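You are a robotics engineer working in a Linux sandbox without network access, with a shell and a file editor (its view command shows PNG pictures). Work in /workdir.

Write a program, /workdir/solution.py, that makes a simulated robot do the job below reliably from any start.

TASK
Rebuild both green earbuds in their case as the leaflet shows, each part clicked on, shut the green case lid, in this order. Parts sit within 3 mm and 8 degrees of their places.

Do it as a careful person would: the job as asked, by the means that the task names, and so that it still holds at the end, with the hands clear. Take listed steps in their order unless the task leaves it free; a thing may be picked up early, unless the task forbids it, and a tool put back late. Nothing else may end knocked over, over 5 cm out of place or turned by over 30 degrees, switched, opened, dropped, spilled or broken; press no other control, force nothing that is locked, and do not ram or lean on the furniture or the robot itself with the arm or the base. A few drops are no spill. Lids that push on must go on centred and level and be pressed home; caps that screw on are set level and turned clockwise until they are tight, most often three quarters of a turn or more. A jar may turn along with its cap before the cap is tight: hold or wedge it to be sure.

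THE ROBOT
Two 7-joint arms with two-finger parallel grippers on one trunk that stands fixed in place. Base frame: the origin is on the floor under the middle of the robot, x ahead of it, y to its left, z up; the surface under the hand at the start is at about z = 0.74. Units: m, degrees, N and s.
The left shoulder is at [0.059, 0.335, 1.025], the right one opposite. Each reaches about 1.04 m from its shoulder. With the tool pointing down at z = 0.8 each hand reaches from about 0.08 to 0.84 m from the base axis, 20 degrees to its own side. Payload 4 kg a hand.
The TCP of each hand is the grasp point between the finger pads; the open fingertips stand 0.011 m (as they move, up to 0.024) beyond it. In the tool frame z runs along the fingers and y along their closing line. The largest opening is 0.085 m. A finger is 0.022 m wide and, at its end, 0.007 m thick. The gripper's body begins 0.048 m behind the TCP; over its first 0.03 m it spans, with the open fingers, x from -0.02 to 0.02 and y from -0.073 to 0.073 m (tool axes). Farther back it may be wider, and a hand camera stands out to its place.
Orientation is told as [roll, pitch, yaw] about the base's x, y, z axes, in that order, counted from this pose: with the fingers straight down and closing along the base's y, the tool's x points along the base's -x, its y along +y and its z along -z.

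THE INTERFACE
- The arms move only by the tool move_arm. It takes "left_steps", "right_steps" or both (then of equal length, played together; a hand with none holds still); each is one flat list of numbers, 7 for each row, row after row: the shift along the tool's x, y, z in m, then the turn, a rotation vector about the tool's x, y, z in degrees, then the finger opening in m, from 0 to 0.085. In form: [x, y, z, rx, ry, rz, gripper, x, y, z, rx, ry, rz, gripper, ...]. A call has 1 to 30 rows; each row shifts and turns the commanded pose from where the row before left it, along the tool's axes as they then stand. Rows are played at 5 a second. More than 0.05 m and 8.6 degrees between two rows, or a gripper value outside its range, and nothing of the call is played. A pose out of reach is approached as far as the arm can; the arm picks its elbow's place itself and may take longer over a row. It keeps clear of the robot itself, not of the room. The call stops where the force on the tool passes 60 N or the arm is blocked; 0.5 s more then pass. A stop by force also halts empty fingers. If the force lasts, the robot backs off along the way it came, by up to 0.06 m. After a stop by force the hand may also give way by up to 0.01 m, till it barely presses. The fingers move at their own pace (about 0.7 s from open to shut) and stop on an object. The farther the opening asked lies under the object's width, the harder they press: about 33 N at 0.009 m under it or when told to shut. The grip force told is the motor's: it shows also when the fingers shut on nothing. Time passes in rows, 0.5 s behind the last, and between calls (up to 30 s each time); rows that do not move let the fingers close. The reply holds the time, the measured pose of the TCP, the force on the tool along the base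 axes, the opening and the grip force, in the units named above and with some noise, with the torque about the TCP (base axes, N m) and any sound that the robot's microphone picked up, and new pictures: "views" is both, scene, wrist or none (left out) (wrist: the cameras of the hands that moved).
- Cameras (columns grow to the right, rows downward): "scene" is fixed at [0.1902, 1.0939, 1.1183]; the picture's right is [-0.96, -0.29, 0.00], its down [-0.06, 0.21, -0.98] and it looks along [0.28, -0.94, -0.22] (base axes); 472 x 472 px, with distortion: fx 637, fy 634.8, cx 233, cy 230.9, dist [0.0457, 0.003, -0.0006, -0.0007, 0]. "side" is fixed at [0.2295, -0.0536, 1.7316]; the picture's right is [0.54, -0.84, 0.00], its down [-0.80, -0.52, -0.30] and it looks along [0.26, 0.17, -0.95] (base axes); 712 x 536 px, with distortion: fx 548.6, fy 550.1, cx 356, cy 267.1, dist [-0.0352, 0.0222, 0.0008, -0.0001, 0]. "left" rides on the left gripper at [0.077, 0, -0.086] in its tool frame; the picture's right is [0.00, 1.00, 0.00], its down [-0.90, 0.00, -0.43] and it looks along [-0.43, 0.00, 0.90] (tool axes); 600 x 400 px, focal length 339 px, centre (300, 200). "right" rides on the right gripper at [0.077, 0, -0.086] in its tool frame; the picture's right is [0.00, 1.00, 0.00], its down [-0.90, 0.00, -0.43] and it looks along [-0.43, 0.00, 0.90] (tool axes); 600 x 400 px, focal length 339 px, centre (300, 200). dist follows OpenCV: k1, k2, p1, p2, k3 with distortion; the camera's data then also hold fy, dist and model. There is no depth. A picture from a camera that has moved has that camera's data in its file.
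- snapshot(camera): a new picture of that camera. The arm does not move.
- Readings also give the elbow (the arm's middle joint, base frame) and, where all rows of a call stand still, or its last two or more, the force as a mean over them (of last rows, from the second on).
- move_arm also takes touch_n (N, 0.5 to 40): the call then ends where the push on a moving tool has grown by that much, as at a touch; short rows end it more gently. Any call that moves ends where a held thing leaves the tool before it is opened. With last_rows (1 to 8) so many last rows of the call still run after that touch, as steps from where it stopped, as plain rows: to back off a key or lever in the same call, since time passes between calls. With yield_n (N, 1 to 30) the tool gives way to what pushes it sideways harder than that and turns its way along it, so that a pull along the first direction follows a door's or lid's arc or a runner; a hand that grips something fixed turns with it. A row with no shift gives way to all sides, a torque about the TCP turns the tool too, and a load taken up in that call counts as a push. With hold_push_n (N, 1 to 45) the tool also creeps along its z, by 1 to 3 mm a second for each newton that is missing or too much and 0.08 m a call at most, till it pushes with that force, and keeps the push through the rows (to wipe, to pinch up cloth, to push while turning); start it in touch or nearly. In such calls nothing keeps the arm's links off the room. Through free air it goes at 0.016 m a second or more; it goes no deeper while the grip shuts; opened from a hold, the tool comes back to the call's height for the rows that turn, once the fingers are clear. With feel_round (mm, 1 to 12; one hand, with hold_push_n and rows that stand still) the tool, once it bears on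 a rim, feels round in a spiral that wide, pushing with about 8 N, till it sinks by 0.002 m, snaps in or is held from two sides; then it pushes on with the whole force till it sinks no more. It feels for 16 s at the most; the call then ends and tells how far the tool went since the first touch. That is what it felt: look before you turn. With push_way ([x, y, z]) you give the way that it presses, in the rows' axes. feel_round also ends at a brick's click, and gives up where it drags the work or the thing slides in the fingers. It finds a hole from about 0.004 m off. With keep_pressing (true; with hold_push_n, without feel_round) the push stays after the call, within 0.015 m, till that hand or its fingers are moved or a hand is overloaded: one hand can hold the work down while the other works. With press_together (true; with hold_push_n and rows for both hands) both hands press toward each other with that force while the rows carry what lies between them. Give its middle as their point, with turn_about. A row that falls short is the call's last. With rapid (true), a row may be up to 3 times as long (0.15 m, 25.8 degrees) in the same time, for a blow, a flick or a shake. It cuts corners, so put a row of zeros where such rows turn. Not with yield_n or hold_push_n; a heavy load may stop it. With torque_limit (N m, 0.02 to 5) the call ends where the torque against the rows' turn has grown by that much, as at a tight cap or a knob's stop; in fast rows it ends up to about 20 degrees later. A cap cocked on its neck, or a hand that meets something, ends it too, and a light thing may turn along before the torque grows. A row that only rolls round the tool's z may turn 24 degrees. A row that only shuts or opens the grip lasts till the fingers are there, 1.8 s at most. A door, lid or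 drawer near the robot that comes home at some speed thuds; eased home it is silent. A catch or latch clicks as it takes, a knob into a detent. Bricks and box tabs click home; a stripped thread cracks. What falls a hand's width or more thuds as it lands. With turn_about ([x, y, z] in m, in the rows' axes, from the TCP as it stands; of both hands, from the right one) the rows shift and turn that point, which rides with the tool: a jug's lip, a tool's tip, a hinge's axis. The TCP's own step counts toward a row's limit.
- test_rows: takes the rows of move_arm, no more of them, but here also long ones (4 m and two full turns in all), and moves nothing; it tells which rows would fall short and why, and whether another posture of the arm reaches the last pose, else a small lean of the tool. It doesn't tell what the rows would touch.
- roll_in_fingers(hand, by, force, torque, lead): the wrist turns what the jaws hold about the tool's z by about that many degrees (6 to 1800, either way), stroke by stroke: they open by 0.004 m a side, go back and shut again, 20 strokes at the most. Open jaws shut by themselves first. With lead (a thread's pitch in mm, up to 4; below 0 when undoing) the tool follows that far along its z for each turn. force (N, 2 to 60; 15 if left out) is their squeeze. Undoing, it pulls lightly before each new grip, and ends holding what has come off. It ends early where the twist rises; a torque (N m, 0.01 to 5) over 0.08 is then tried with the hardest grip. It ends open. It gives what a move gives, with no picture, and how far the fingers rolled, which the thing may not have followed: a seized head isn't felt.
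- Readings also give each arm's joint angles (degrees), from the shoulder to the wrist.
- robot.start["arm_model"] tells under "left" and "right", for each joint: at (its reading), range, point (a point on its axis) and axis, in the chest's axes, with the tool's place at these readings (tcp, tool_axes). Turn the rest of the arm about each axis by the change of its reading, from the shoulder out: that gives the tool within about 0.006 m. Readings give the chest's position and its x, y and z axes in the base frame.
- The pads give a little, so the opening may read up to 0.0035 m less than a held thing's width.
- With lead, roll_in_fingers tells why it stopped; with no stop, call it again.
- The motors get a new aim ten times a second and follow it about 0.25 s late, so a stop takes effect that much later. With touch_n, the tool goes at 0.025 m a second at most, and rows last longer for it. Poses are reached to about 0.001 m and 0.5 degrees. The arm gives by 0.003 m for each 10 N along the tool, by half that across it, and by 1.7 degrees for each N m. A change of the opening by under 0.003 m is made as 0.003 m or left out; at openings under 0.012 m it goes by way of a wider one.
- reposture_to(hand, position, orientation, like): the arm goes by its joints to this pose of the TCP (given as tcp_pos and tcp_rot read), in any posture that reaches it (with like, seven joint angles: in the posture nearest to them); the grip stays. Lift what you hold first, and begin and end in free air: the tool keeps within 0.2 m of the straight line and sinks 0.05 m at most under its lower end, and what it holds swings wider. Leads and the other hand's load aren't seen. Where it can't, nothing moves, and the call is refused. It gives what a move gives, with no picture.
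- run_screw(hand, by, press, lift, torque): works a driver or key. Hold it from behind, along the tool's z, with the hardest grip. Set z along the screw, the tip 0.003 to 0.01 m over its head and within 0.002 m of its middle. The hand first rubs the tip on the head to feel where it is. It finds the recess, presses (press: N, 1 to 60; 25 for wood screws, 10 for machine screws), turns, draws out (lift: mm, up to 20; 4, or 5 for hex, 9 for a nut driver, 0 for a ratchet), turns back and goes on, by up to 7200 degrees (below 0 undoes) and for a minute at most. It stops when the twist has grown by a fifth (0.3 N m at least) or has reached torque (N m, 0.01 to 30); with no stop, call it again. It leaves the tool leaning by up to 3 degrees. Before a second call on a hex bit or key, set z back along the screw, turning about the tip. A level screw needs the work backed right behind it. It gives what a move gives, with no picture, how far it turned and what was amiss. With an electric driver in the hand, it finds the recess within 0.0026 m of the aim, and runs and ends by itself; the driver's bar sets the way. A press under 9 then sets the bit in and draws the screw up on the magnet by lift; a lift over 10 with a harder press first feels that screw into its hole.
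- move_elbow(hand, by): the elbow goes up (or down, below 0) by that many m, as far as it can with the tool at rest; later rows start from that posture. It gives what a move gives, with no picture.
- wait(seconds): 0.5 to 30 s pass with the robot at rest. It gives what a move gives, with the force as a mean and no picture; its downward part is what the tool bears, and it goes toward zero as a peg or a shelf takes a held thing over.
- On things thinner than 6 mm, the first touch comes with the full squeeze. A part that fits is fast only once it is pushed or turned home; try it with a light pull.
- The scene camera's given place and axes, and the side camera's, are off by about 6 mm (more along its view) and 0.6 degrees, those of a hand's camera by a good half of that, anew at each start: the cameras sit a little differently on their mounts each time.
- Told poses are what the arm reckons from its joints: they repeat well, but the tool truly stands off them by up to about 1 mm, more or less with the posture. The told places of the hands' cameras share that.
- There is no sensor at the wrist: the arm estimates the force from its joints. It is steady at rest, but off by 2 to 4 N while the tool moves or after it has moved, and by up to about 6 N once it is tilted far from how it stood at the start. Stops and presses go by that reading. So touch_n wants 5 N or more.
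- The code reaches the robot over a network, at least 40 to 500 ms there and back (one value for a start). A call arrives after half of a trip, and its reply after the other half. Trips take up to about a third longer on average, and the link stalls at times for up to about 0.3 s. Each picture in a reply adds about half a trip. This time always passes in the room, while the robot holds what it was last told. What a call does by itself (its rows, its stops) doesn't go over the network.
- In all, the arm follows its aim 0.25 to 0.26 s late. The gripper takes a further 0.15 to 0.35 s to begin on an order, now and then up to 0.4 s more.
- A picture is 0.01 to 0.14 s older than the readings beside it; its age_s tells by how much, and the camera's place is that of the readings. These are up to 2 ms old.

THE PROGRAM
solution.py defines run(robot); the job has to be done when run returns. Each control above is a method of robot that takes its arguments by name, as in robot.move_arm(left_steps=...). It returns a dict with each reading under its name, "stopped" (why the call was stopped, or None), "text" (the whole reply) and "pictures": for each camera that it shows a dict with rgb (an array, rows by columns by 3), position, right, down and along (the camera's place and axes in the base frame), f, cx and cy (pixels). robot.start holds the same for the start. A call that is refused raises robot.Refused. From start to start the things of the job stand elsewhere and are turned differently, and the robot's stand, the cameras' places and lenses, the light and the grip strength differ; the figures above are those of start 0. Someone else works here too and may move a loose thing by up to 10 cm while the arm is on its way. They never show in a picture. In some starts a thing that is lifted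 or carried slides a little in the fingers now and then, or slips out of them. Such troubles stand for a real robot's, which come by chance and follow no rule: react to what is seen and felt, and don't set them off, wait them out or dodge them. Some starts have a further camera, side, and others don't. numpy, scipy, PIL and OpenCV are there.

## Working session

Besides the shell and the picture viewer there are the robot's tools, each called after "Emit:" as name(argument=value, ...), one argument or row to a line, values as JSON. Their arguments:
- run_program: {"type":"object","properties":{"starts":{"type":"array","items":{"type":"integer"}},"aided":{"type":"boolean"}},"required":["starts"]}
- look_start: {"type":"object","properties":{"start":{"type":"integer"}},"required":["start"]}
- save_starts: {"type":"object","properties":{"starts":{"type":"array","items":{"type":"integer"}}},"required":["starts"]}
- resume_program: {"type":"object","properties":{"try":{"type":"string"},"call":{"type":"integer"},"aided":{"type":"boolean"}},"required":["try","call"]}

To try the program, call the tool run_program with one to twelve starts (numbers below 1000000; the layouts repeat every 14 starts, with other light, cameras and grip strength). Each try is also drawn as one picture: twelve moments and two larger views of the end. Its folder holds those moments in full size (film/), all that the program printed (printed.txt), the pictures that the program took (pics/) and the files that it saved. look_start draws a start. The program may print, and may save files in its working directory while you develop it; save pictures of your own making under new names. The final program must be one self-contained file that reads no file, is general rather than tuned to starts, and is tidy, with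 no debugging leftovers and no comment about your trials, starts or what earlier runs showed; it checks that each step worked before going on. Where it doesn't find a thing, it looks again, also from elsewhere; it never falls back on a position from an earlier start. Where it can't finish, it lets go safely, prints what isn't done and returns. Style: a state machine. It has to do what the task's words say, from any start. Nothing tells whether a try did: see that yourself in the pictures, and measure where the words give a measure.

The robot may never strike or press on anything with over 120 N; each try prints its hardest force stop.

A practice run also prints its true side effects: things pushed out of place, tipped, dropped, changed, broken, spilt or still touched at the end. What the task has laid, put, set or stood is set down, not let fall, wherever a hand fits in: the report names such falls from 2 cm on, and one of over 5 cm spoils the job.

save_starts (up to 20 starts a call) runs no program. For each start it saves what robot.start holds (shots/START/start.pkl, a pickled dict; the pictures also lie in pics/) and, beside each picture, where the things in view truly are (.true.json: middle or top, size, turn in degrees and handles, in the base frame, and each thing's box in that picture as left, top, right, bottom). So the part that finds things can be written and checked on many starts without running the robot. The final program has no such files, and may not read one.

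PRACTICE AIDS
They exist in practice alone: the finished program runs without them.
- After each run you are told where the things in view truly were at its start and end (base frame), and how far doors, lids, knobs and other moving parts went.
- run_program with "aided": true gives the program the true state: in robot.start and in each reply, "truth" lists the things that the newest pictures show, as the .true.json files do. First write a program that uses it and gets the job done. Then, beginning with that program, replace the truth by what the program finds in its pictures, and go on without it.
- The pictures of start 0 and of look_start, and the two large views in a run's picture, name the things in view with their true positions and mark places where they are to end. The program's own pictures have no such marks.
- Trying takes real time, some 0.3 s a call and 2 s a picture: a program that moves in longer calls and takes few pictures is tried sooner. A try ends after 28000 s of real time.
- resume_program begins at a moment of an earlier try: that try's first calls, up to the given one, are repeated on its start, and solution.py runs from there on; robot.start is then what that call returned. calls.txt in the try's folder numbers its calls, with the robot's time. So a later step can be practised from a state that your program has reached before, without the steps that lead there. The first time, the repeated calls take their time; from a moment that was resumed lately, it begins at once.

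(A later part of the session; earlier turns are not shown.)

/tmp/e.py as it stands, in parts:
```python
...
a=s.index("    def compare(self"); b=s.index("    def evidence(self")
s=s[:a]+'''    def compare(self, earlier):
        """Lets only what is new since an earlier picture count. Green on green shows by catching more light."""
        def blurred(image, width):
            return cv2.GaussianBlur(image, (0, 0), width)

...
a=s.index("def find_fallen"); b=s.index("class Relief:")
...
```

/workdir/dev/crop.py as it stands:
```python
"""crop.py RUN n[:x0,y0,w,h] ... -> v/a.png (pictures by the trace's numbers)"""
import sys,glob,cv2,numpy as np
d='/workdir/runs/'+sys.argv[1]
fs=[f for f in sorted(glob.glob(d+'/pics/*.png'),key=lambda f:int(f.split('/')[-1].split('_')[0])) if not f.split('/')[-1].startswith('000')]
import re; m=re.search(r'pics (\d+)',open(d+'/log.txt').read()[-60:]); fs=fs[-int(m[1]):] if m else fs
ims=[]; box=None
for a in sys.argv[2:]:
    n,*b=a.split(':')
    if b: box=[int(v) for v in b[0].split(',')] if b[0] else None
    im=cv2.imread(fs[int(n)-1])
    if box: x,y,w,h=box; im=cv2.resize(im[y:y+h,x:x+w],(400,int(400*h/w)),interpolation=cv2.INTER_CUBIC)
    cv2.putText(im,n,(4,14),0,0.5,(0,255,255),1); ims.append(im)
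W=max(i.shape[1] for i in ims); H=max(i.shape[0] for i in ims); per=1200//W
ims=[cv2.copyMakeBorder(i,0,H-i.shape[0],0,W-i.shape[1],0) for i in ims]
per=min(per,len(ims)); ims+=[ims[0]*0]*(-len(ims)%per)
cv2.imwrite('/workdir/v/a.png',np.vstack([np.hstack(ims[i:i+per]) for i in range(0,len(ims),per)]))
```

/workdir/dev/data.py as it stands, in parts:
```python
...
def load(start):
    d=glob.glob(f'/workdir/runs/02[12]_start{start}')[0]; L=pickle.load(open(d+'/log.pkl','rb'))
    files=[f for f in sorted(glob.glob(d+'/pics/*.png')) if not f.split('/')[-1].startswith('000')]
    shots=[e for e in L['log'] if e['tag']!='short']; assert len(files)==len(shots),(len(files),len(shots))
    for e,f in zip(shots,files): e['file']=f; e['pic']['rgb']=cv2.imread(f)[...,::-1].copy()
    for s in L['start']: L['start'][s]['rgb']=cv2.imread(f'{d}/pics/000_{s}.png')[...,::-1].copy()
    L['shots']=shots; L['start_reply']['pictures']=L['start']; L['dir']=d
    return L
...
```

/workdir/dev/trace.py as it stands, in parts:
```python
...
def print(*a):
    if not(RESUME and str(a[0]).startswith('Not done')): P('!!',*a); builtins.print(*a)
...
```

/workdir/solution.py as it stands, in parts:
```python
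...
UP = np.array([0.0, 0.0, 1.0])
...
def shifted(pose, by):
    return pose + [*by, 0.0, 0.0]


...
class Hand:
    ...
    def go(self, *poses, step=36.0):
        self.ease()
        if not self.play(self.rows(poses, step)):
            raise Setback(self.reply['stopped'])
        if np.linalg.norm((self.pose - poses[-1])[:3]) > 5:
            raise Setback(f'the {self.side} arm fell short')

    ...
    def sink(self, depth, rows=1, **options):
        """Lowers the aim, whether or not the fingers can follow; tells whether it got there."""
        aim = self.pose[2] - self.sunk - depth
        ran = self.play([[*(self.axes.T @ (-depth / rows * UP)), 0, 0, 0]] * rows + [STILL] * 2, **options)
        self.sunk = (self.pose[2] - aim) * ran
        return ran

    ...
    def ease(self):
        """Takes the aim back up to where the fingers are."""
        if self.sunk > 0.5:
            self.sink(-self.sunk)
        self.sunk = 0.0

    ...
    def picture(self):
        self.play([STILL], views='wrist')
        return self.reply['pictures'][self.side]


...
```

```bash
cd /workdir && cat > dev/f.sh <<'E'
sed -e 's/  */ /g; s/ cpu[0-9]*//; s/\[ /[/g; s/ *\]/]/g; s/stick //; s/earbud //; s/ call / c/' | cut -c1-${1:-150}
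E
grep -m1 -B45 -A14 "did not come down" runs/060_start119/log.txt | grep -v "found\|^recover\|^inspect\|^survey" | sh dev/f.sh; echo ====; grep "did not come down" -B3 runs/060_start119/log.txt | grep "touch" | sh dev/f.sh; echo =====; grep -m1 -B22 -A42 "no clear way" runs/060_start125/log.txt | grep -v "found\|^recover\|^inspect\|^survey\|^put_as" | sh dev/f.sh; echo ====; grep -m1 -B5 -A6 "fell short" runs/060_start115/log.txt | sh dev/f.sh
```

```text
study r stem board c533 t734
 seen stem board [37.9 -73.4 5.1] y66 t0 s63 m0.78 True 3 pic99 
 grip right [33.6 -83. 7.4] y-114 p-18 o13.0 sq4.0 floor 744.0 held [11. -0. 0.] -> False
grasp r stem board c544 t754
 shifted m-0.00 s-0 [-0.28 1.03] pic100
 touch [34.2 -82.8 7.6] y-114 p-18 f2.6 o12.7 g0 
 jaws 4.0 [34.1 -82.7 7.6] y-114 p-18 f5.7 o6.1 g23 
bring r stem board c562 t777
 inhand [0.7 0.7] pic101 [-94.5 9.8 35.2]
insert r stem board c568 t785
 outline [1.1 -0.2] -0.2 0.99 pic102
 heard snap c574 [22.3 13.8 18.3] y-0 p-18 f2.7
 touch [22.3 13.8 18.1] y-0 p-18 f4.8 o6.1 g23 
 press [22.3 13.8 18.1] y-0 p-18 f4.8 o6.1 g23 <snap>
 jaws 14.0 [22.3 14.1 17.4] y-0 p-18 f1.6 o14.1 g0 
study r stem board c592 t815
 seen stem board [-26.3 59.7 7.3] y101 t41 s49 m0.70 False 3 pic108 
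 grip right [-18.7 61.1 11.5] y-169 p35 o27.5 sq17.3 floor None held [-8.6 -0. 0.2] -> [-58.8 28.7 4.5] y-90 p0
grasp r stem board c606 t833
 jaws 17.3 [-18.8 60.4 12.] y-169 p35 f3.2 o18.4 g3 
!! grasp: the part slipped from the fingers
 jaws 21.3 [-18.8 61.8 21.5] y-169 p35 f1.1 o21.3 g0 
 fallen stem board [37.4 20.6 24.8] y8 t64 s0 m1.00 pic111 
study l stem board c666 t911
 seen stem board [-26. 60.6 6.9] y97 t40 s54 m0.75 False 3 pic123 
 grip left [-19.9 61.3 12.3] y7 p-44 o27.5 sq17.3 floor None held [8.3 0. 0.8] -> [-57.7 28.2 4.9] y90 p0
grasp l stem board c677 t926
 jaws 17.3 [-20.3 60.9 12.3] y7 p-44 f6.4 o16.0 g1 
!! grasp: the fingers missed the stem board
 jaws 20.0 [-19.6 61.9 11.5] y7 p-44 f3.2 o20.3 g0 
 fallen stem board [36.3 19.9 24.6] y3 t87 s0 m1.00 pic126 
study l stem board c736 t1006
 seen stem board [22.4 110.1 5.1] y83 t180 s100 m0.99 False 3 pic138 
 grip left [20.6 95.2 13.3] y83 p58 o12.9 sq4.6 floor 744.0 held [-13.9 -0. -9.] -> [-62.5 20. 11.6] y0 p-44
grasp l stem board c805 t1022
 touch [19.8 94.1 16.1] y83 p58 f1.7 o12.7 g0 
!! grasp: the fingers did not come down on the floor
 jaws 17.1 [19.1 93.8 15.8] y83 p58 f0.4 o17.3 g0 
 fallen stem board [37.6 -20.2 30.4] y-58 t5 s0 m1.00 pic141 
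study l stem board c876 t1137
 seen stem board [22.5 110.1 5.1] y83 t180 s101 m0.99 False 3 pic153 
 grip left [21. 98.2 13.3] y83 p58 o12.9 sq4.6 floor 744.0 held [-12.3 -0. -6.5] -> [-63.2 20. 11.6] y0 p-44
grasp l stem board c937 t1153
 touch [21.1 98.9 15.9] y83 p58 f2.6 o12.3 g0 
!! grasp: the fingers did not come down on the floor
 jaws 16.3 [21.6 97.9 16.] y83 p58 f-0.2 o16.3 g0 
====
 touch [19.8 94.1 16.1] y83 p58 f1.7 o12.7 g0 
 touch [21.1 98.9 15.9] y83 p58 f2.6 o12.3 g0 
 touch [21.2 98.1 16.] y83 p58 f2.5 o12.7 g0 
 touch [21.2 98.1 15.8] y83 p58 f2.2 o13.1 g0 
 touch [20.8 95.3 15.7] y83 p58 f3.7 o10.1 g0 
 touch [21.4 98.1 15.8] y83 p58 f2.9 o12.7 g0 
 touch [20.9 98.5 15.9] y83 p58 f2.2 o12.7 g0 
 touch [20.6 95.3 16.] y83 p58 f3.8 o12.7 g0 
 touch [20.7 95.4 15.7] y83 p58 f3.1 o10.1 g0 
 touch [21.3 98.3 15.9] y83 p58 f2.3 o12.7 g0 
 touch [21.6 98.2 15.8] y83 p58 f1.6 o12.3 g0 
 touch [21.1 98. 15.8] y83 p58 f4.0 o13.1 g0 
=====
 jaws 19.0 [11.3 12.8 11.5] y-0 p-0 f3.5 o18.7 g0 
press_home l body c183 t260
 touch [2.2 13.7 13.3] y0 p-0 f4.5 o0.0 g11 
 press [2.2 13.7 13.3] y0 p-0 f4.5 o0.0 g11 
study r body c204 t81
 seen body [68.9 34.6 7.1] y-46 t1 s311 m0.97 False 3 pic43 
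 grip right [58.2 50.8 7.] y-75 p-12 o26.2 sq15.0 floor None held [-25.7 11. 8.3] -> [-47.7 -155.2 14.7] y-30 p0
grasp r body c215 t312
 jaws 15.0 [58.3 50.5 7.3] y-75 p-12 f1.5 o15.2 g1 
!! grasp: the fingers missed the body
 jaws 19.2 [58.2 50.7 7.1] y-75 p-12 f-0.1 o19.1 g0 
 fallen body [-55.4 48.3 11.1] y-112 t18 s0 m1.00 pic46 
study r body c276 t409
 seen body [68.8 34.3 7.2] y-46 t1 s309 m0.97 False 3 pic58 
 grip right [59. 52. 7.] y-262 p12 o26.2 sq15.0 floor None held [25.6 -13.1 8.2] -> [-48.8 -156. 14.6] y-210 p0
grasp r body c287 t435
 jaws 15.0 [58.8 52.5 6.9] y-263 p12 f0.5 o16.5 g3 
set_down r body c298 t470
!! set_down: the right hand has no clear way
set_down r body c299 t472
!! set_down: the right hand has no clear way
set_down r body c300 t473
!! set_down: the right hand has no clear way
set_down r body c301 t474
!! set_down: the right hand has no clear way
set_down r body c302 t475
!! set_down: the right hand has no clear way
set_down r body c303 t476
!! set_down: the right hand has no clear way
set_down r body c304 t478
!! set_down: the right hand has no clear way
set_down r body c305 t479
!! set_down: the right hand has no clear way
 fallen body [31.6 8.7 36.3] y62 t24 s2 m1.00 pic61 
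study r body c356 t559
 seen body [68.3 35.8 7.] y-41 t1 s315 m0.97 False 3 pic73 
 grip right [56.9 51.1 7.] y-75 p-12 o26.2 sq15.0 floor None held [-24.6 12.5 8.2] -> [-47.6 -156.2 14.5] y-30 p0
grasp r body c367 t585
 jaws 15.0 [57.2 51. 7.2] y-75 p-12 f0.9 o16.5 g2 
set_down r body c378 t607
!! set_down: the part slipped from the fingers
 jaws 18.3 [-46.4 -157.1 8.3] y-30 p0 f0.7 o18.7 g0 
====
press_home r ear tip c1264 t1581
 touch [-9.8 -12.5 30.5] y-0 p-0 f2.9 o0.0 g22 
 heard snap c1273 [-9.4 -12.3 28.9] y-0 p-0 f9.7
 press [-9.4 -12.3 28.9] y-0 p-0 f9.7 o0.0 g22 snap <snap>
shut_lid r c1276 t1597
!! shut_lid: the right arm fell short
recover r c1281 t1603
shut_lid r c1284 t1606
!! shut_lid: the right hand has no clear way
recover r c1284 t1606
shut_lid r c1287 t1610
!! shut_lid: the right hand has no clear way
```

```bash
cd /workdir && ls runs/060_start119/film; python3 - <<'E'
import json,glob
d=json.load(open(sorted(glob.glob('/workdir/shots/3/pics/*side*true.json')+glob.glob('/workdir/shots/3/pics/*right*true.json'))[0]))
for t in (d if isinstance(d,list) else d.get('things',d)):
    if 'body' in t['name'] or 'board' in t['name']: print(t)
E
python3 dev/crop.py 060_start119 136 137 138 151
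```

```text
00_0s.png
01_73s.png
02_127s.png
03_253s.png
04_391s.png
05_664s.png
06_821s.png
07_1124s.png
08_1382s.png
09_1891s.png
10_2207s.png
11_2547s.png
{'name': 'earbud body', 'centre': [0.701, 0.049, 0.746], 'size': [0.044, 0.018, 0.005], 'yaw': -66.0, 'tilt': 0, 'foot_top_z': [0.744, 0.749], 'box': [485, 260, 521, 278]}
{'name': 'earbud body', 'centre': [0.51, -0.093, 0.742], 'size': [0.044, 0.018, 0.005], 'yaw': 155.0, 'tilt': 0, 'foot_top_z': [0.74, 0.745], 'box': [401, 103, 432, 141]}
{'name': 'stem board', 'centre': [0.634, 0.015, 0.746], 'size': [0.021, 0.006, 0.002], 'yaw': -97.0, 'tilt': 22, 'foot_top_z': [0.744, 0.749], 'box': [480, 221, 497, 227]}
{'name': 'stem board', 'centre': [0.634, -0.183, 0.745], 'size': [0.021, 0.006, 0.002], 'yaw': -70.0, 'tilt': 0, 'foot_top_z': [0.744, 0.746], 'box': [320, 220, 337, 227]}
```

View /workdir/v/a.png

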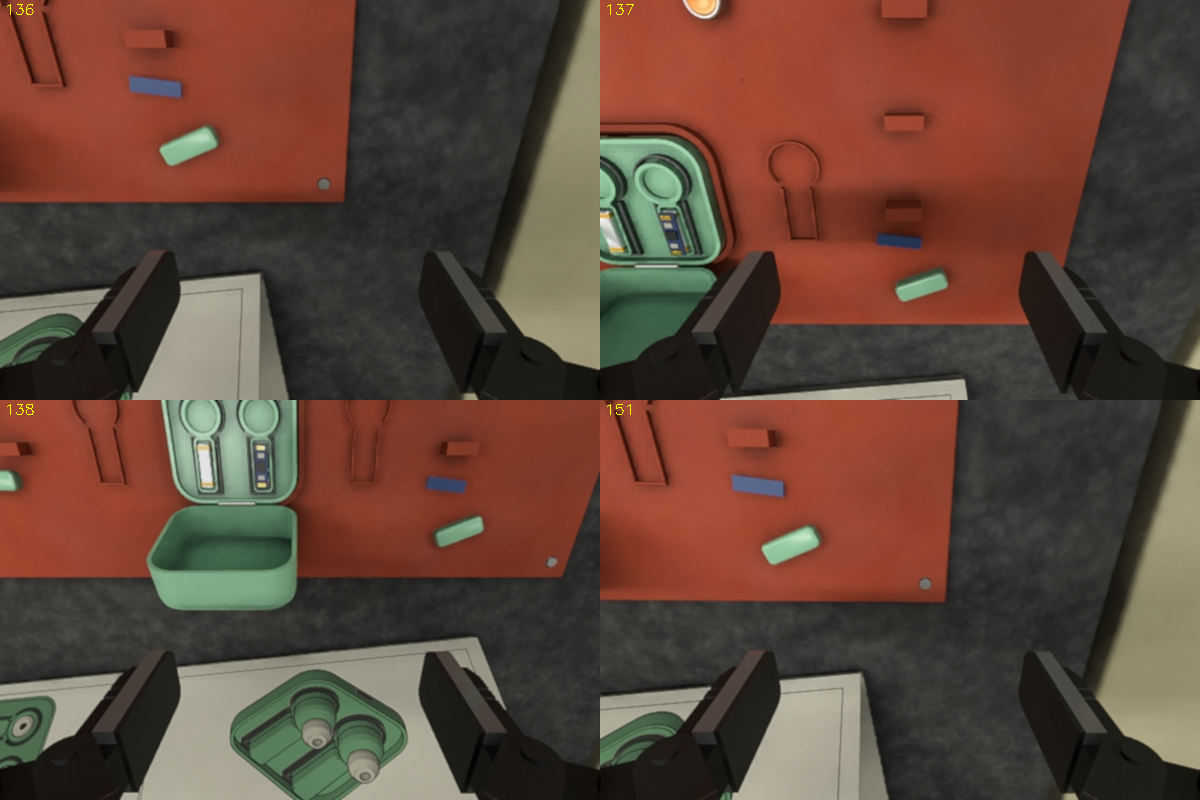

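View /workdir/runs/060_start119/film.png

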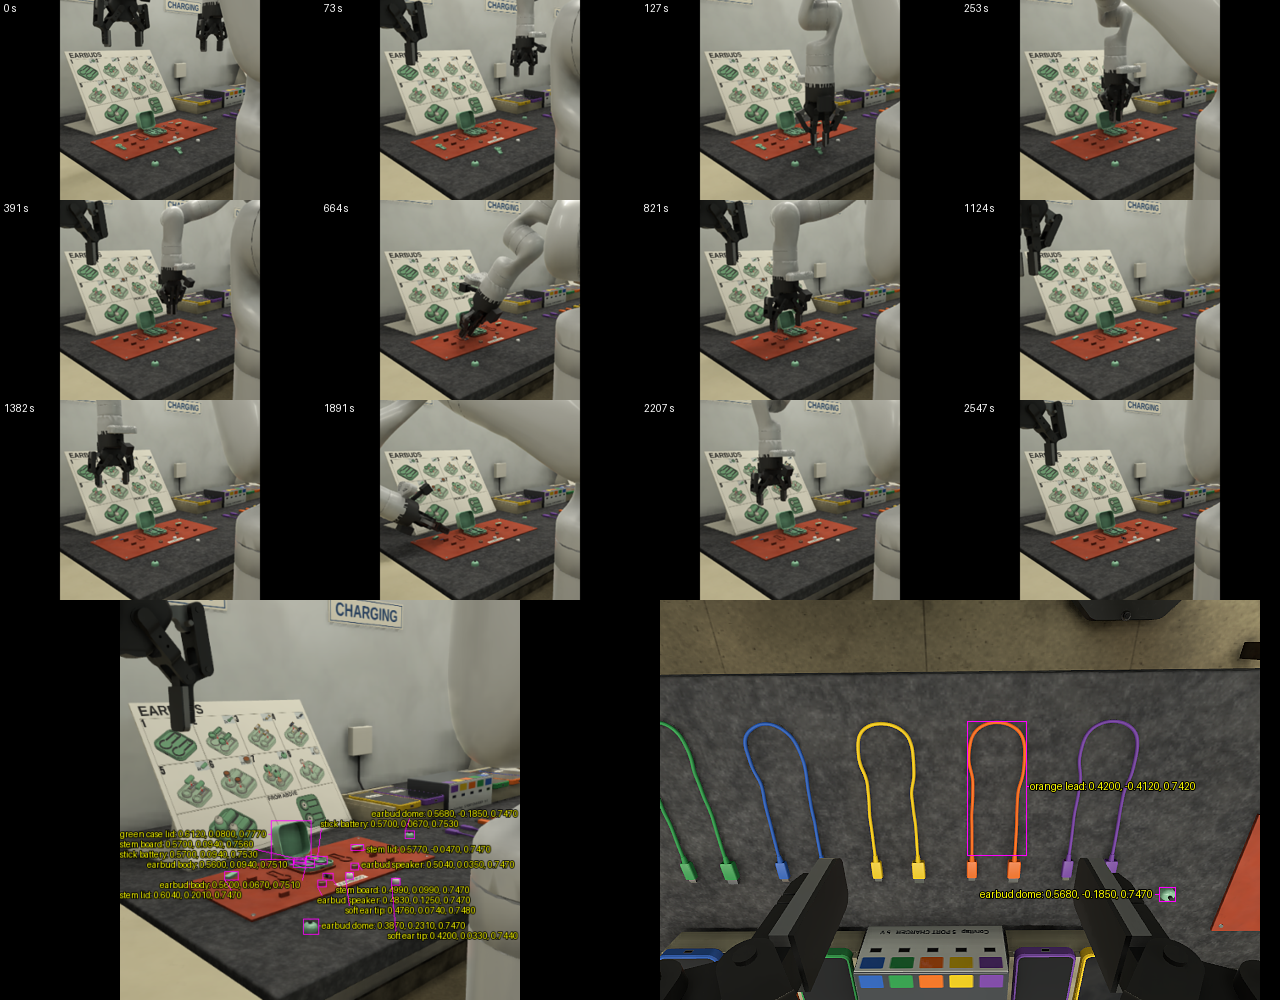

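```bash
cd /workdir && python3 -c "
import cv2
im=cv2.imread('runs/060_start119/film/09_1891s.png'); print(im.shape)
cv2.imwrite('v/a.png',cv2.resize(im[130:400,0:330],None,fx=3,fy=3,interpolation=cv2.INTER_CUBIC))"; tail -42 runs/060_start119/log.txt | grep -v "Not done\|found" | sh dev/f.sh; grep -h -A2 "grip .* p-\?[4-6][0-9] .*floor 7" runs/05[3-9]*/log.txt runs/060*/log.txt | grep "grip\|touch" | awk '/grip/{match($0,/\[[^]]*\]/); s=substr($0,RSTART+1,RLENGTH-2); split(s,a," "); z=a[3]; match($0,/ y-?[0-9]+ p-?[0-9]+/); p=$2 substr($0,RSTART,RLENGTH)} /touch/{match($0,/\[[^]]*\]/); s=substr($0,RSTART+1,RLENGTH-2); split(s,a," "); printf "%s %.1f; ", p, a[3]-z}'
```

```text
(400, 640, 3)
inspect l stem board c2113 t2243
 fallen stem board [37.9 -4.2 30.9] y-38 t67 s0 m1.00 pic291 
survey r stem board c2127 t2263
study l stem board c2161 t2305
 seen stem board [22.6 110.1 5.1] y83 t180 s101 m1.00 False 3 pic303 
 grip left [21.1 98.2 13.3] y83 p58 o12.9 sq4.6 floor 744.0 held [-12.3 -0. -6.5] -> [-63.2 20. 11.6] y0 p-44
grasp l stem board c2231 t2321
 touch [21.1 98. 15.8] y83 p58 f4.0 o13.1 g0 
!! grasp: the fingers did not come down on the floor
recover l stem board c2239 t2358
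 jaws 17.1 [21.4 97.9 15.9] y83 p58 f1.4 o17.3 g0 
inspect l stem board c2243 t2363
 fallen stem board [40.4 19.1 31.7] y-88 t31 s0 m1.00 pic306 
survey r stem board c2257 t2384
study l stem board c2291 t2426
 seen stem board [22.5 110. 5.1] y83 t180 s100 m1.00 False 3 pic318 
 grip left [30. 109.1 12.2] y173 p48 o28.5 sq17.3 floor 744.0 held [-9.4 0. -1.7] -> [-57.7 13.3 11.6] y90 p-44
grasp l stem board c2359 t2443
 touch [29.9 108.8 11.2] y173 p48 f6.1 o28.3 g0 
 jaws 17.3 [29.8 109.2 11.6] y173 p48 f8.3 o20.7 g10 
set_down l stem board c2370 t2488
 touch [-57.6 13. 11.3] y90 p-44 f5.9 o20.7 g10 
 jaws 30.5 [-57.6 13.1 11.4] y90 p-44 f3.2 o31.2 g0 
study l stem board c2379 t2505
 seen stem board [-57.7 17.6 7.] y-179 t90 s14 m0.34 False 3 pic321 
 grip right [-59. 26.2 8.1] y-89 p22 o28.5 sq17.3 floor 744.0 held [-9.5 -0. -2.6] -> [-79.1 -64.5 14.] y-90 p66
study r stem board c2394 t2413
 seen stem board [-58.3 18.1 7.] y-179 t90 s17 m0.43 False 3 pic324 
finish r stem board c2403 t2539
end c2408 358 pics 324
left y83 p66 0.0; left y80 p66 0.2; left y271 p48 -0.9; left y177 p58 -0.4; left y213 p66 -0.3; right y-180 p66 -0.9; left y260 p-44 -0.4; left y83 p58 2.8; left y83 p58 2.6; left y83 p58 2.7; left y83 p58 2.5; left y83 p58 2.4; left y83 p58 2.5; left y83 p58 2.6; left y83 p58 2.7; left y83 p58 2.4; left y83 p58 2.6; left y83 p58 2.5; left y83 p58 2.5; left y173 p48 -1.0; left y160 p66 -0.1; left y177 p66 -1.7; 
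```

View /workdir/v/a.png

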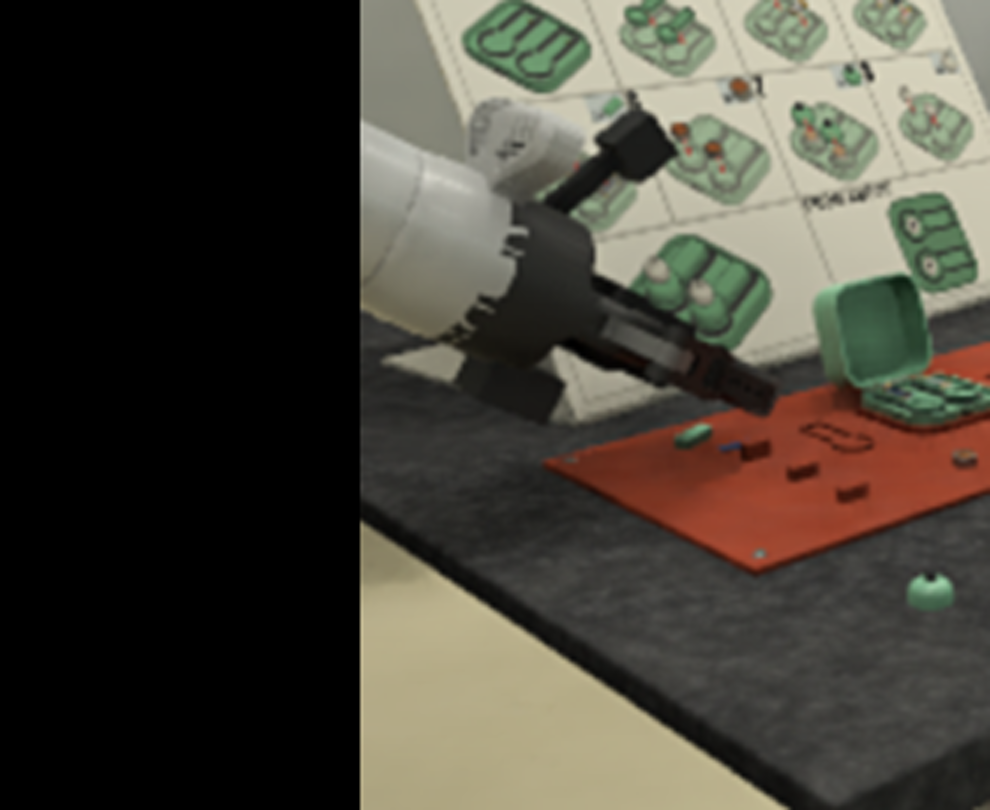

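```bash
cd /workdir && grep -m1 -A1 "did not come down" runs/060_start119/log.txt; cat src/[a-e]_*.py > solution.py; cat >> solution.py <<'E'

def run(robot):
    np.set_printoptions(suppress=True,precision=1)
    r=robot.move_arm(left_steps=[0,0,0,0,0,0,0.0129]*3,views='both')
    class R: start=dict(r); move_arm=robot.move_arm; test_rows=robot.test_rows
    h=Hand(R,'left'); h.asked=12.9
    def show(t): print(t,h.pose-[558,80,740,0,0],h.reply['left_wrist_force'],h.reply['left_joint angles'],h.reply['left_tcp_rot'],h.reply['stopped'])
    show('start'); print(r['text'][:300])
    for i in range(3): h.sink(1.5); show('sink')
    print(h.reply['text'][:300])
    h.picture(); h.ease(); h.go(shifted(h.pose,10*UP)); show('up'); h.picture()
E
```

```text
!! grasp: the fingers did not come down on the floor
recover l stem board call 824 t1071 cpu77
```

Emit:
resume_program(
  try="060_start119",
  call=813,
)

```text
start 119: the program crashed; ended at 1065 s after 7 calls; force stops 0; side effects: none; picture: runs/061_start119/film.png
truly, at the start (base frame, m): earbud body middle [0.406, 0.129, 0.742], turned -31.0 degrees; earbud body middle [0.528, 0.233, 0.747], turned -3.0 degrees; stick battery middle [0.589, 0.146, 0.746], turned -96.0 degrees; stem board middle [0.531, 0.139, 0.746], turned -79.0 degrees; stem lid middle [0.604, 0.201, 0.747], turned -67.0 degrees; earbud speaker middle [0.483, 0.125, 0.747], turned -28.0 degrees; earbud dome middle [0.387, 0.231, 0.747], turned -104.0 degrees; soft ear tip middle [0.476, 0.074, 0.748], turned 67.0 degrees; stick battery middle [0.603, -0.036, 0.746], turned -107.0 degrees; stem board middle [0.596, 0.007, 0.745], turned -114.0 degrees; stem lid middle [0.577, -0.047, 0.747], turned -92.0 degrees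; earbud speaker middle [0.504, 0.035, 0.747], turned 44.0 degrees; earbud dome middle [0.568, -0.185, 0.747], turned 149.0 degrees; soft ear tip middle [0.42, 0.033, 0.744], turned 147.0 degrees; green case lid middle [0.611, 0.08, 0.777], turned to 106.0 degrees (shut 0.0, open 106.0); purple wide plug middle [0.531, -0.268, 0.744], turned -90.0 degrees
truly, at the end (base frame, m): earbud body middle [0.56, 0.094, 0.751], turned -179.0 degrees; earbud body middle [0.56, 0.067, 0.751], turned 179.0 degrees; stick battery middle [0.57, 0.067, 0.753], turned 0.0 degrees; stem board middle [0.58, 0.19, 0.745], turned -97.0 degrees; stem lid middle [0.604, 0.201, 0.747], turned -67.0 degrees; earbud speaker middle [0.483, 0.125, 0.747], turned -28.0 degrees; earbud dome middle [0.387, 0.231, 0.747], turned -104.0 degrees; soft ear tip middle [0.476, 0.074, 0.748], turned 67.0 degrees; stick battery middle [0.57, 0.094, 0.753], turned 0.0 degrees; stem board middle [0.57, 0.094, 0.756], turned -1.0 degrees; stem lid middle [0.577, -0.047, 0.747], turned -92.0 degrees; earbud speaker middle [0.504, 0.035, 0.747], turned 44.0 degrees; earbud dome middle [0.568, -0.185, 0.747], turned 149.0 degrees; soft ear tip middle [0.42, 0.033, 0.744], turned 147.0 degrees; green case lid middle [0.612, 0.08, 0.777], turned to 106.0 degrees (shut 0.0, open 106.0); green earbud case middle [0.559, 0.08, 0.748], turned -90.0 degrees
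truly, parts that move: green case lid turns from 0 (shut) to 106 (open) degrees: 106 at the start, 105.8 to 106 on the way, 106 at the end
start [21.  97.  15.8 83.1 57.8] [-0.8, 0.1, 14.7] [1.6, 69.3, 27.5, 79.0, 105.0, -91.2, -26.1] [-0.5, 57.8, 82.7] None
time: 1058.2
left_tcp_pos: [0.5814, 0.1977, 0.7689]
left_tcp_rot: [-0.5, 57.8, 82.7]
left_wrist_force: [-0.8, 0.1, 14.7]
left_mean force: [-0.8, -0.06, 14.84]
left_moment: [-0.13, 0.23, -0.14]
left_opening: 0.0137
left_grip_force: 1.0
left_joint angles: [1.6, 69.3, 27.5, 79.0, 105.0, -91.2, -26.1]
l
sink [21.1 97.  15.8 83.1 57.9] [-2.2, 0.5, 17.1] [1.6, 69.3, 27.5, 78.9, 105.0, -91.3, -26.2] [-0.4, 57.9, 82.8] None
sink [21.1 97.1 15.8 83.1 58.1] [-1.9, -0.2, 20.0] [1.4, 69.4, 27.4, 78.8, 105.0, -91.4, -26.1] [-0.5, 58.1, 82.7] None
sink [21.2 97.  15.8 83.2 58.1] [-3.7, 0.9, 21.9] [1.4, 69.5, 27.4, 78.6, 105.0, -91.5, -26.3] [-0.3, 58.1, 82.9] None
time: 1062.0
left_tcp_pos: [0.5817, 0.1977, 0.7688]
left_tcp_rot: [-0.3, 58.1, 82.9]
left_wrist_force: [-3.7, 0.9, 21.9]
left_mean force: [-3.61, 0.97, 21.96]
left_moment: [-0.16, 0.38, -0.13]
left_opening: 0.0144
left_grip_force: 2.3
left_joint angles: [1.4, 69.5, 27.4, 78.6, 105.0, -91.5, -26.3]
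l
Traceback (most recent call last):
  File "solution.py", line 1840, in run
    h.picture(); h.ease(); h.go(shifted(h.pose,10*UP)); show('up'); h.picture()
                           ~~~~^^^^^^^^^^^^^^^^^^^^^^^
  File "solution.py", line 162, in go
    raise Setback(f'the {self.side} arm fell short')
<run_path>.Setback: the left arm fell short
```

```bash
cd /workdir && ls runs/061_start119/pics; sed -n 805,826p runs/060_start119/calls.txt | tr '\n' ';'; python3 -c "
import cv2,glob,numpy as np
fs=sorted(glob.glob('runs/061_start119/pics/*.png'))
l=[f for f in fs if 'left' in f][-1]; s=[f for f in fs if 'scene' in f][-1]; print(l,s)
a=cv2.imread(l); b=cv2.imread(s)
cv2.imwrite('v/a.png',np.hstack([cv2.resize(a[150:350,200:400],(600,600),interpolation=cv2.INTER_CUBIC),cv2.resize(b[200:400,0:200],(600,600),interpolation=cv2.INTER_CUBIC)]))"
```

```text
873_left.json
873_left.png
873_scene.json
873_scene.png
877_left.json
877_left.png
805 1044.4 s test_rows;806 1044.6 s test_rows;807 1046.4 s move_arm;808 1047.4 s move_arm;809 1052.2 s move_arm;810 1053.4 s move_arm;811 1054.6 s move_arm;812 1055.8 s move_arm;813 1057.0 s move_arm;814 1058.3 s move_arm;815 1059.5 s move_arm;816 1060.8 s move_arm;817 1061.9 s move_arm;818 1063.2 s move_arm;819 1064.4 s move_arm;820 1065.6 s move_arm;821 1066.8 s move_arm;822 1068.0 s move_arm;823 1069.5 s move_arm;824 1070.7 s move_arm;825 1071.9 s move_arm;826 1072.9 s move_arm;runs/061_start119/pics/877_left.png runs/061_start119/pics/873_scene.png
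```

View /workdir/v/a.png

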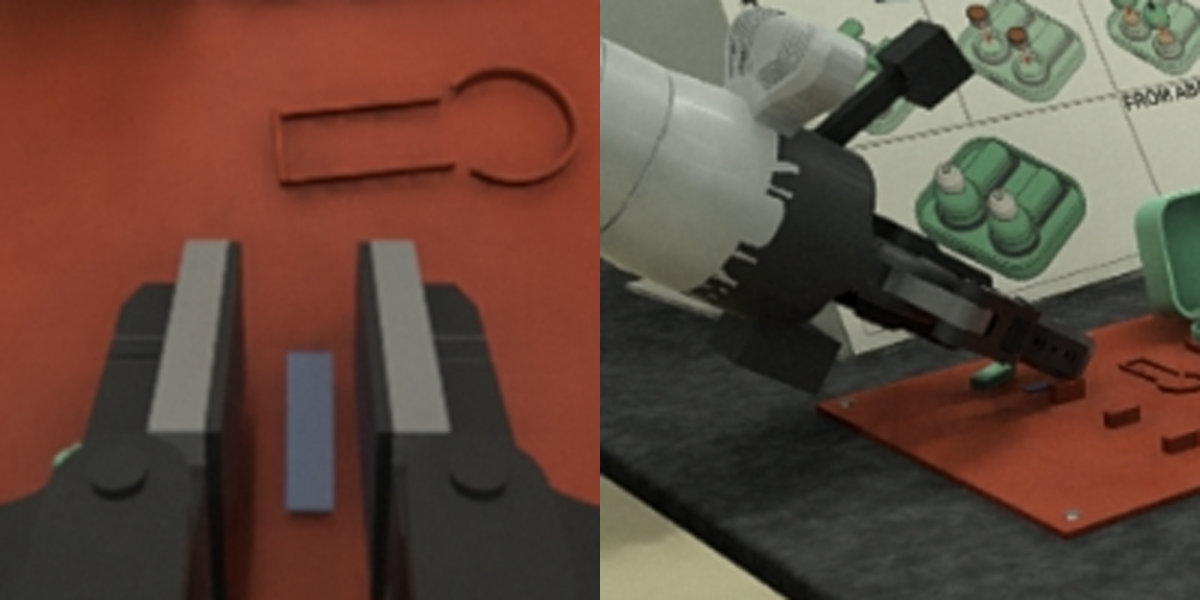

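```bash
cd /workdir && grep -h -A3 "^press_home . earbud body" runs/0[4-6]*/log.txt | grep "  press\|^!!" | sed 's/.*\[ *[-0-9.]* *[-0-9.]* *\([-0-9.]*\) *\].*/\1/' | tr '\n' ' '; echo; grep -h -A4 "grip .* p-\?[3-6][0-9] .*floor 7" runs/05[3-9]*/log.txt runs/060*/log.txt | grep "grip\|jaws\|^!!" | grep -v "y83 p58\|come down" | sh dev/f.sh 100 | awk '/grip/{printf "\n%s %s %s %s", $6,$7,$8,$9} /jaws/{printf " | %s %s %s", $5,$9,$10} /^!!/{printf " %s",$0}' | cut -c1-120; echo; grep -A60 "set_down: the part slipped" runs/060_start125/log.txt | grep "seen\|grip\|^!!\|jaws" | head -42 | sh dev/f.sh 130
```

```text
13.1 13.4 13.5 13.1 13.1 13.1 13.2 13.6 12.8 12.9 13.1 13.3 13. 12.7 12.8 13.1 13. 13.2 !! No earbud body is in sight. 14. 14. 12.9 12.8 13.1 13.1 13. 13. 13.2 13.2 12.4 12.4 12.6 12.5 13.1 13.2 13. 13.1 13.8 13. 13.3 12.6 

y30 p62 o20.3 sq9.1 | 9.3] o9.7 g5
y90 p62 o20.3 sq9.1 | 14.1] o10.1 g4
y-240 p62 o20.2 sq9.0 | 10.6] o12.5 g10
y-177 p62 o20.2 sq9.0 | 14.6] o12.1 g12
y-60 p62 o20.2 sq9.0 | 15.] o12.5 g10
y1 p-35 o20.2 sq9.0 | 11.1] o12.5 g11
y-120 p62 o20.3 sq9.1 | 13.6] o9.7 g4
y-60 p62 o20.3 sq9.1 | 13.4] o9.7 g0
y60 p62 o20.3 sq9.1 | 14.2] o10.5 g4
y267 p66 o18.9 sq4.6 | 14.5] o5.1 g0
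y-211 p58 o13.9 sq4.6 | 13.1] o6.2 g6
y-177 p58 o13.9 sq4.6 | 13.] o3.9 g0
y81 p-44 o23.0 sq4.5 | 12.1] o3.5 g0
y0 p48 o25.8 sq14.6 | 10.] o16.8 g6
y180 p48 o25.8 sq14.6 | 14.] o17.5 g9
y90 p66 o20.2 sq9.0 | 12.1] o12.5 g13
y240 p66 o20.2 sq9.0 | 15.8] o12.5 g12
y1 p-44 o20.2 sq9.0 | 13.] o12.5 g12
y210 p58 o20.3 sq7.8 | 14.1] o7.0 g24
y46 p-44 o26.7 sq6.1 | 13.2] o6.6 g1
y61 p-44 o22.3 sq6.1 | 14.1] o9.7 g20
y-10 p-44 o22.3 sq6.1 | 13.] o5.9 g0
y0 p-35 o26.2 sq15.0 | 7.8] o17.9 g9
y90 p66 o26.2 sq15.0 | 11.9] o17.5 g7
y210 p66 o26.2 sq15.0 | 16.] o17.5 g7
y83 p66 o12.8 sq4.5 | 14.1] o3.9 g1 !! grasp: the fingers missed the battery
y80 p66 o10.3 sq4.5 | 14.1] o6.0 g25
y271 p48 o28.5 sq17.3 | 11.4] o20.7 g15
y177 p58 o13.9 sq4.6 | 12.9] o3.6 g0 !! grasp: the fingers missed the stem board
y213 p66 o13.9 sq4.6 | 13.5] o6.1 g7
y-180 p66 o13.8 sq4.5 | 13.1] o6.0 g39
y260 p-44 o12.8 sq4.5 | 11.1] o6.1 g4
y173 p48 o28.5 sq17.3 | 11.6] o20.7 g10
y160 p66 o13.9 sq4.6 | 13.9] o4.4 g0 !! grasp: the fingers missed the stem board
y177 p66 o17.3 sq6.1 | 15.] o9.7 g10

!! set_down: the part slipped from the fingers
 jaws 18.3 [-46.4 -157.1 8.3] y-30 p0 f0.7 o18.7 g0 
 seen body [-28. -159.3 6.8] y5 t0 s248 m0.56 True 3 pic88 
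 grip right [-18.3 -158.4 5.1] y5 p0 o20.0 sq6.5 floor 744.0 held [0. 0. 1.1] -> False
 jaws 6.5 [-18.2 -158.4 4.6] y5 p0 f0.5 o9.7 g8 
 jaws 19.0 [12. -12.5 11.1] y0 p-0 f3.7 o18.7 g0 
 seen battery [-68.7 -162.8 6.] y91 t0 s75 m0.84 True 3 pic97 
 grip right [-68.7 -162.8 4.] y-89 p0 o13.0 sq4.2 floor 744.0 held [0. 0. 0.] -> False
 jaws 4.2 [-68.6 -162.7 3.6] y-89 p0 f0.1 o5.9 g5 
 jaws 14.0 [12.6 14.1 12.1] y0 p0 f1.2 o14.1 g0 
 seen battery [-71.8 37. 6.] y105 t0 s80 m0.90 True 3 pic106 
 grip right [-71.8 37. 4.] y-75 p0 o13.0 sq4.2 floor 744.0 held [0. 0. 0.] -> False
 jaws 4.2 [-71.5 37.5 3.6] y-75 p0 f0.6 o5.9 g7 
 jaws 14.0 [12.2 -12.9 12.2] y-0 p0 f-0.1 o14.1 g0 
!! set_down: the part slipped from the fingers
 seen stem board [3.9 62.9 8.1] y86 t1 s55 m0.75 False 3 pic176 
 grip right [3.6 58.4 9.1] y-94 p-22 o12.9 sq4.6 floor None held [5. 0. 0.2] -> [-54. 1.4 8.] y0 p0
 jaws 4.6 [4.1 58.2 8.4] y-93 p-22 f1.5 o5.9 g6 
 jaws 14.9 [-54.6 1.7 4.] y-0 p0 f0.7 o14.7 g0 
 seen stem board [-60.1 1.5 5.1] y-0 t0 s55 m0.72 True 3 pic179 
 grip right [-49.6 1.4 7.4] y-0 p-18 o13.0 sq4.0 floor 744.0 held [11. -0. 0.] -> False
 jaws 4.0 [-48.9 1. 6.9] y-0 p-18 f4.0 o5.9 g4 
 jaws 14.0 [23.6 -12.8 17.3] y0 p-18 f1.7 o14.1 g0 
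 seen stem lid [11.1 -137.5 7.] y123 t0 s186 m0.95 True 3 pic188 
 grip right [11.1 -137.5 5.3] y-57 p0 o18.0 sq3.0 floor 744.0 held [0. 0. 1.3] -> False
 jaws 3.0 [11. -137.3 4.6] y-57 p-0 f2.1 o9.7 g14 
 jaws 21.0 [11.9 14.7 12.3] y0 p-0 f2.0 o21.1 g0 
 seen stem lid [16.6 124.5 7.1] y61 t1 s178 m0.92 False 3 pic199 
 grip right [18.8 128.5 5.3] y-119 p0 o17.3 sq6.1 floor 744.0 held [-4.7 -0. 1.2] -> [-63.4 0.2 5.5] y0 p0
 jaws 6.1 [18.4 128.6 4.7] y-119 p-0 f1.6 o9.7 g10 
 jaws 19.3 [-62.7 0.6 3.3] y-0 p0 f2.6 o19.1 g0 
 seen stem lid [-59.6 0.3 7.] y-1 t0 s189 m0.97 True 3 pic202 
```

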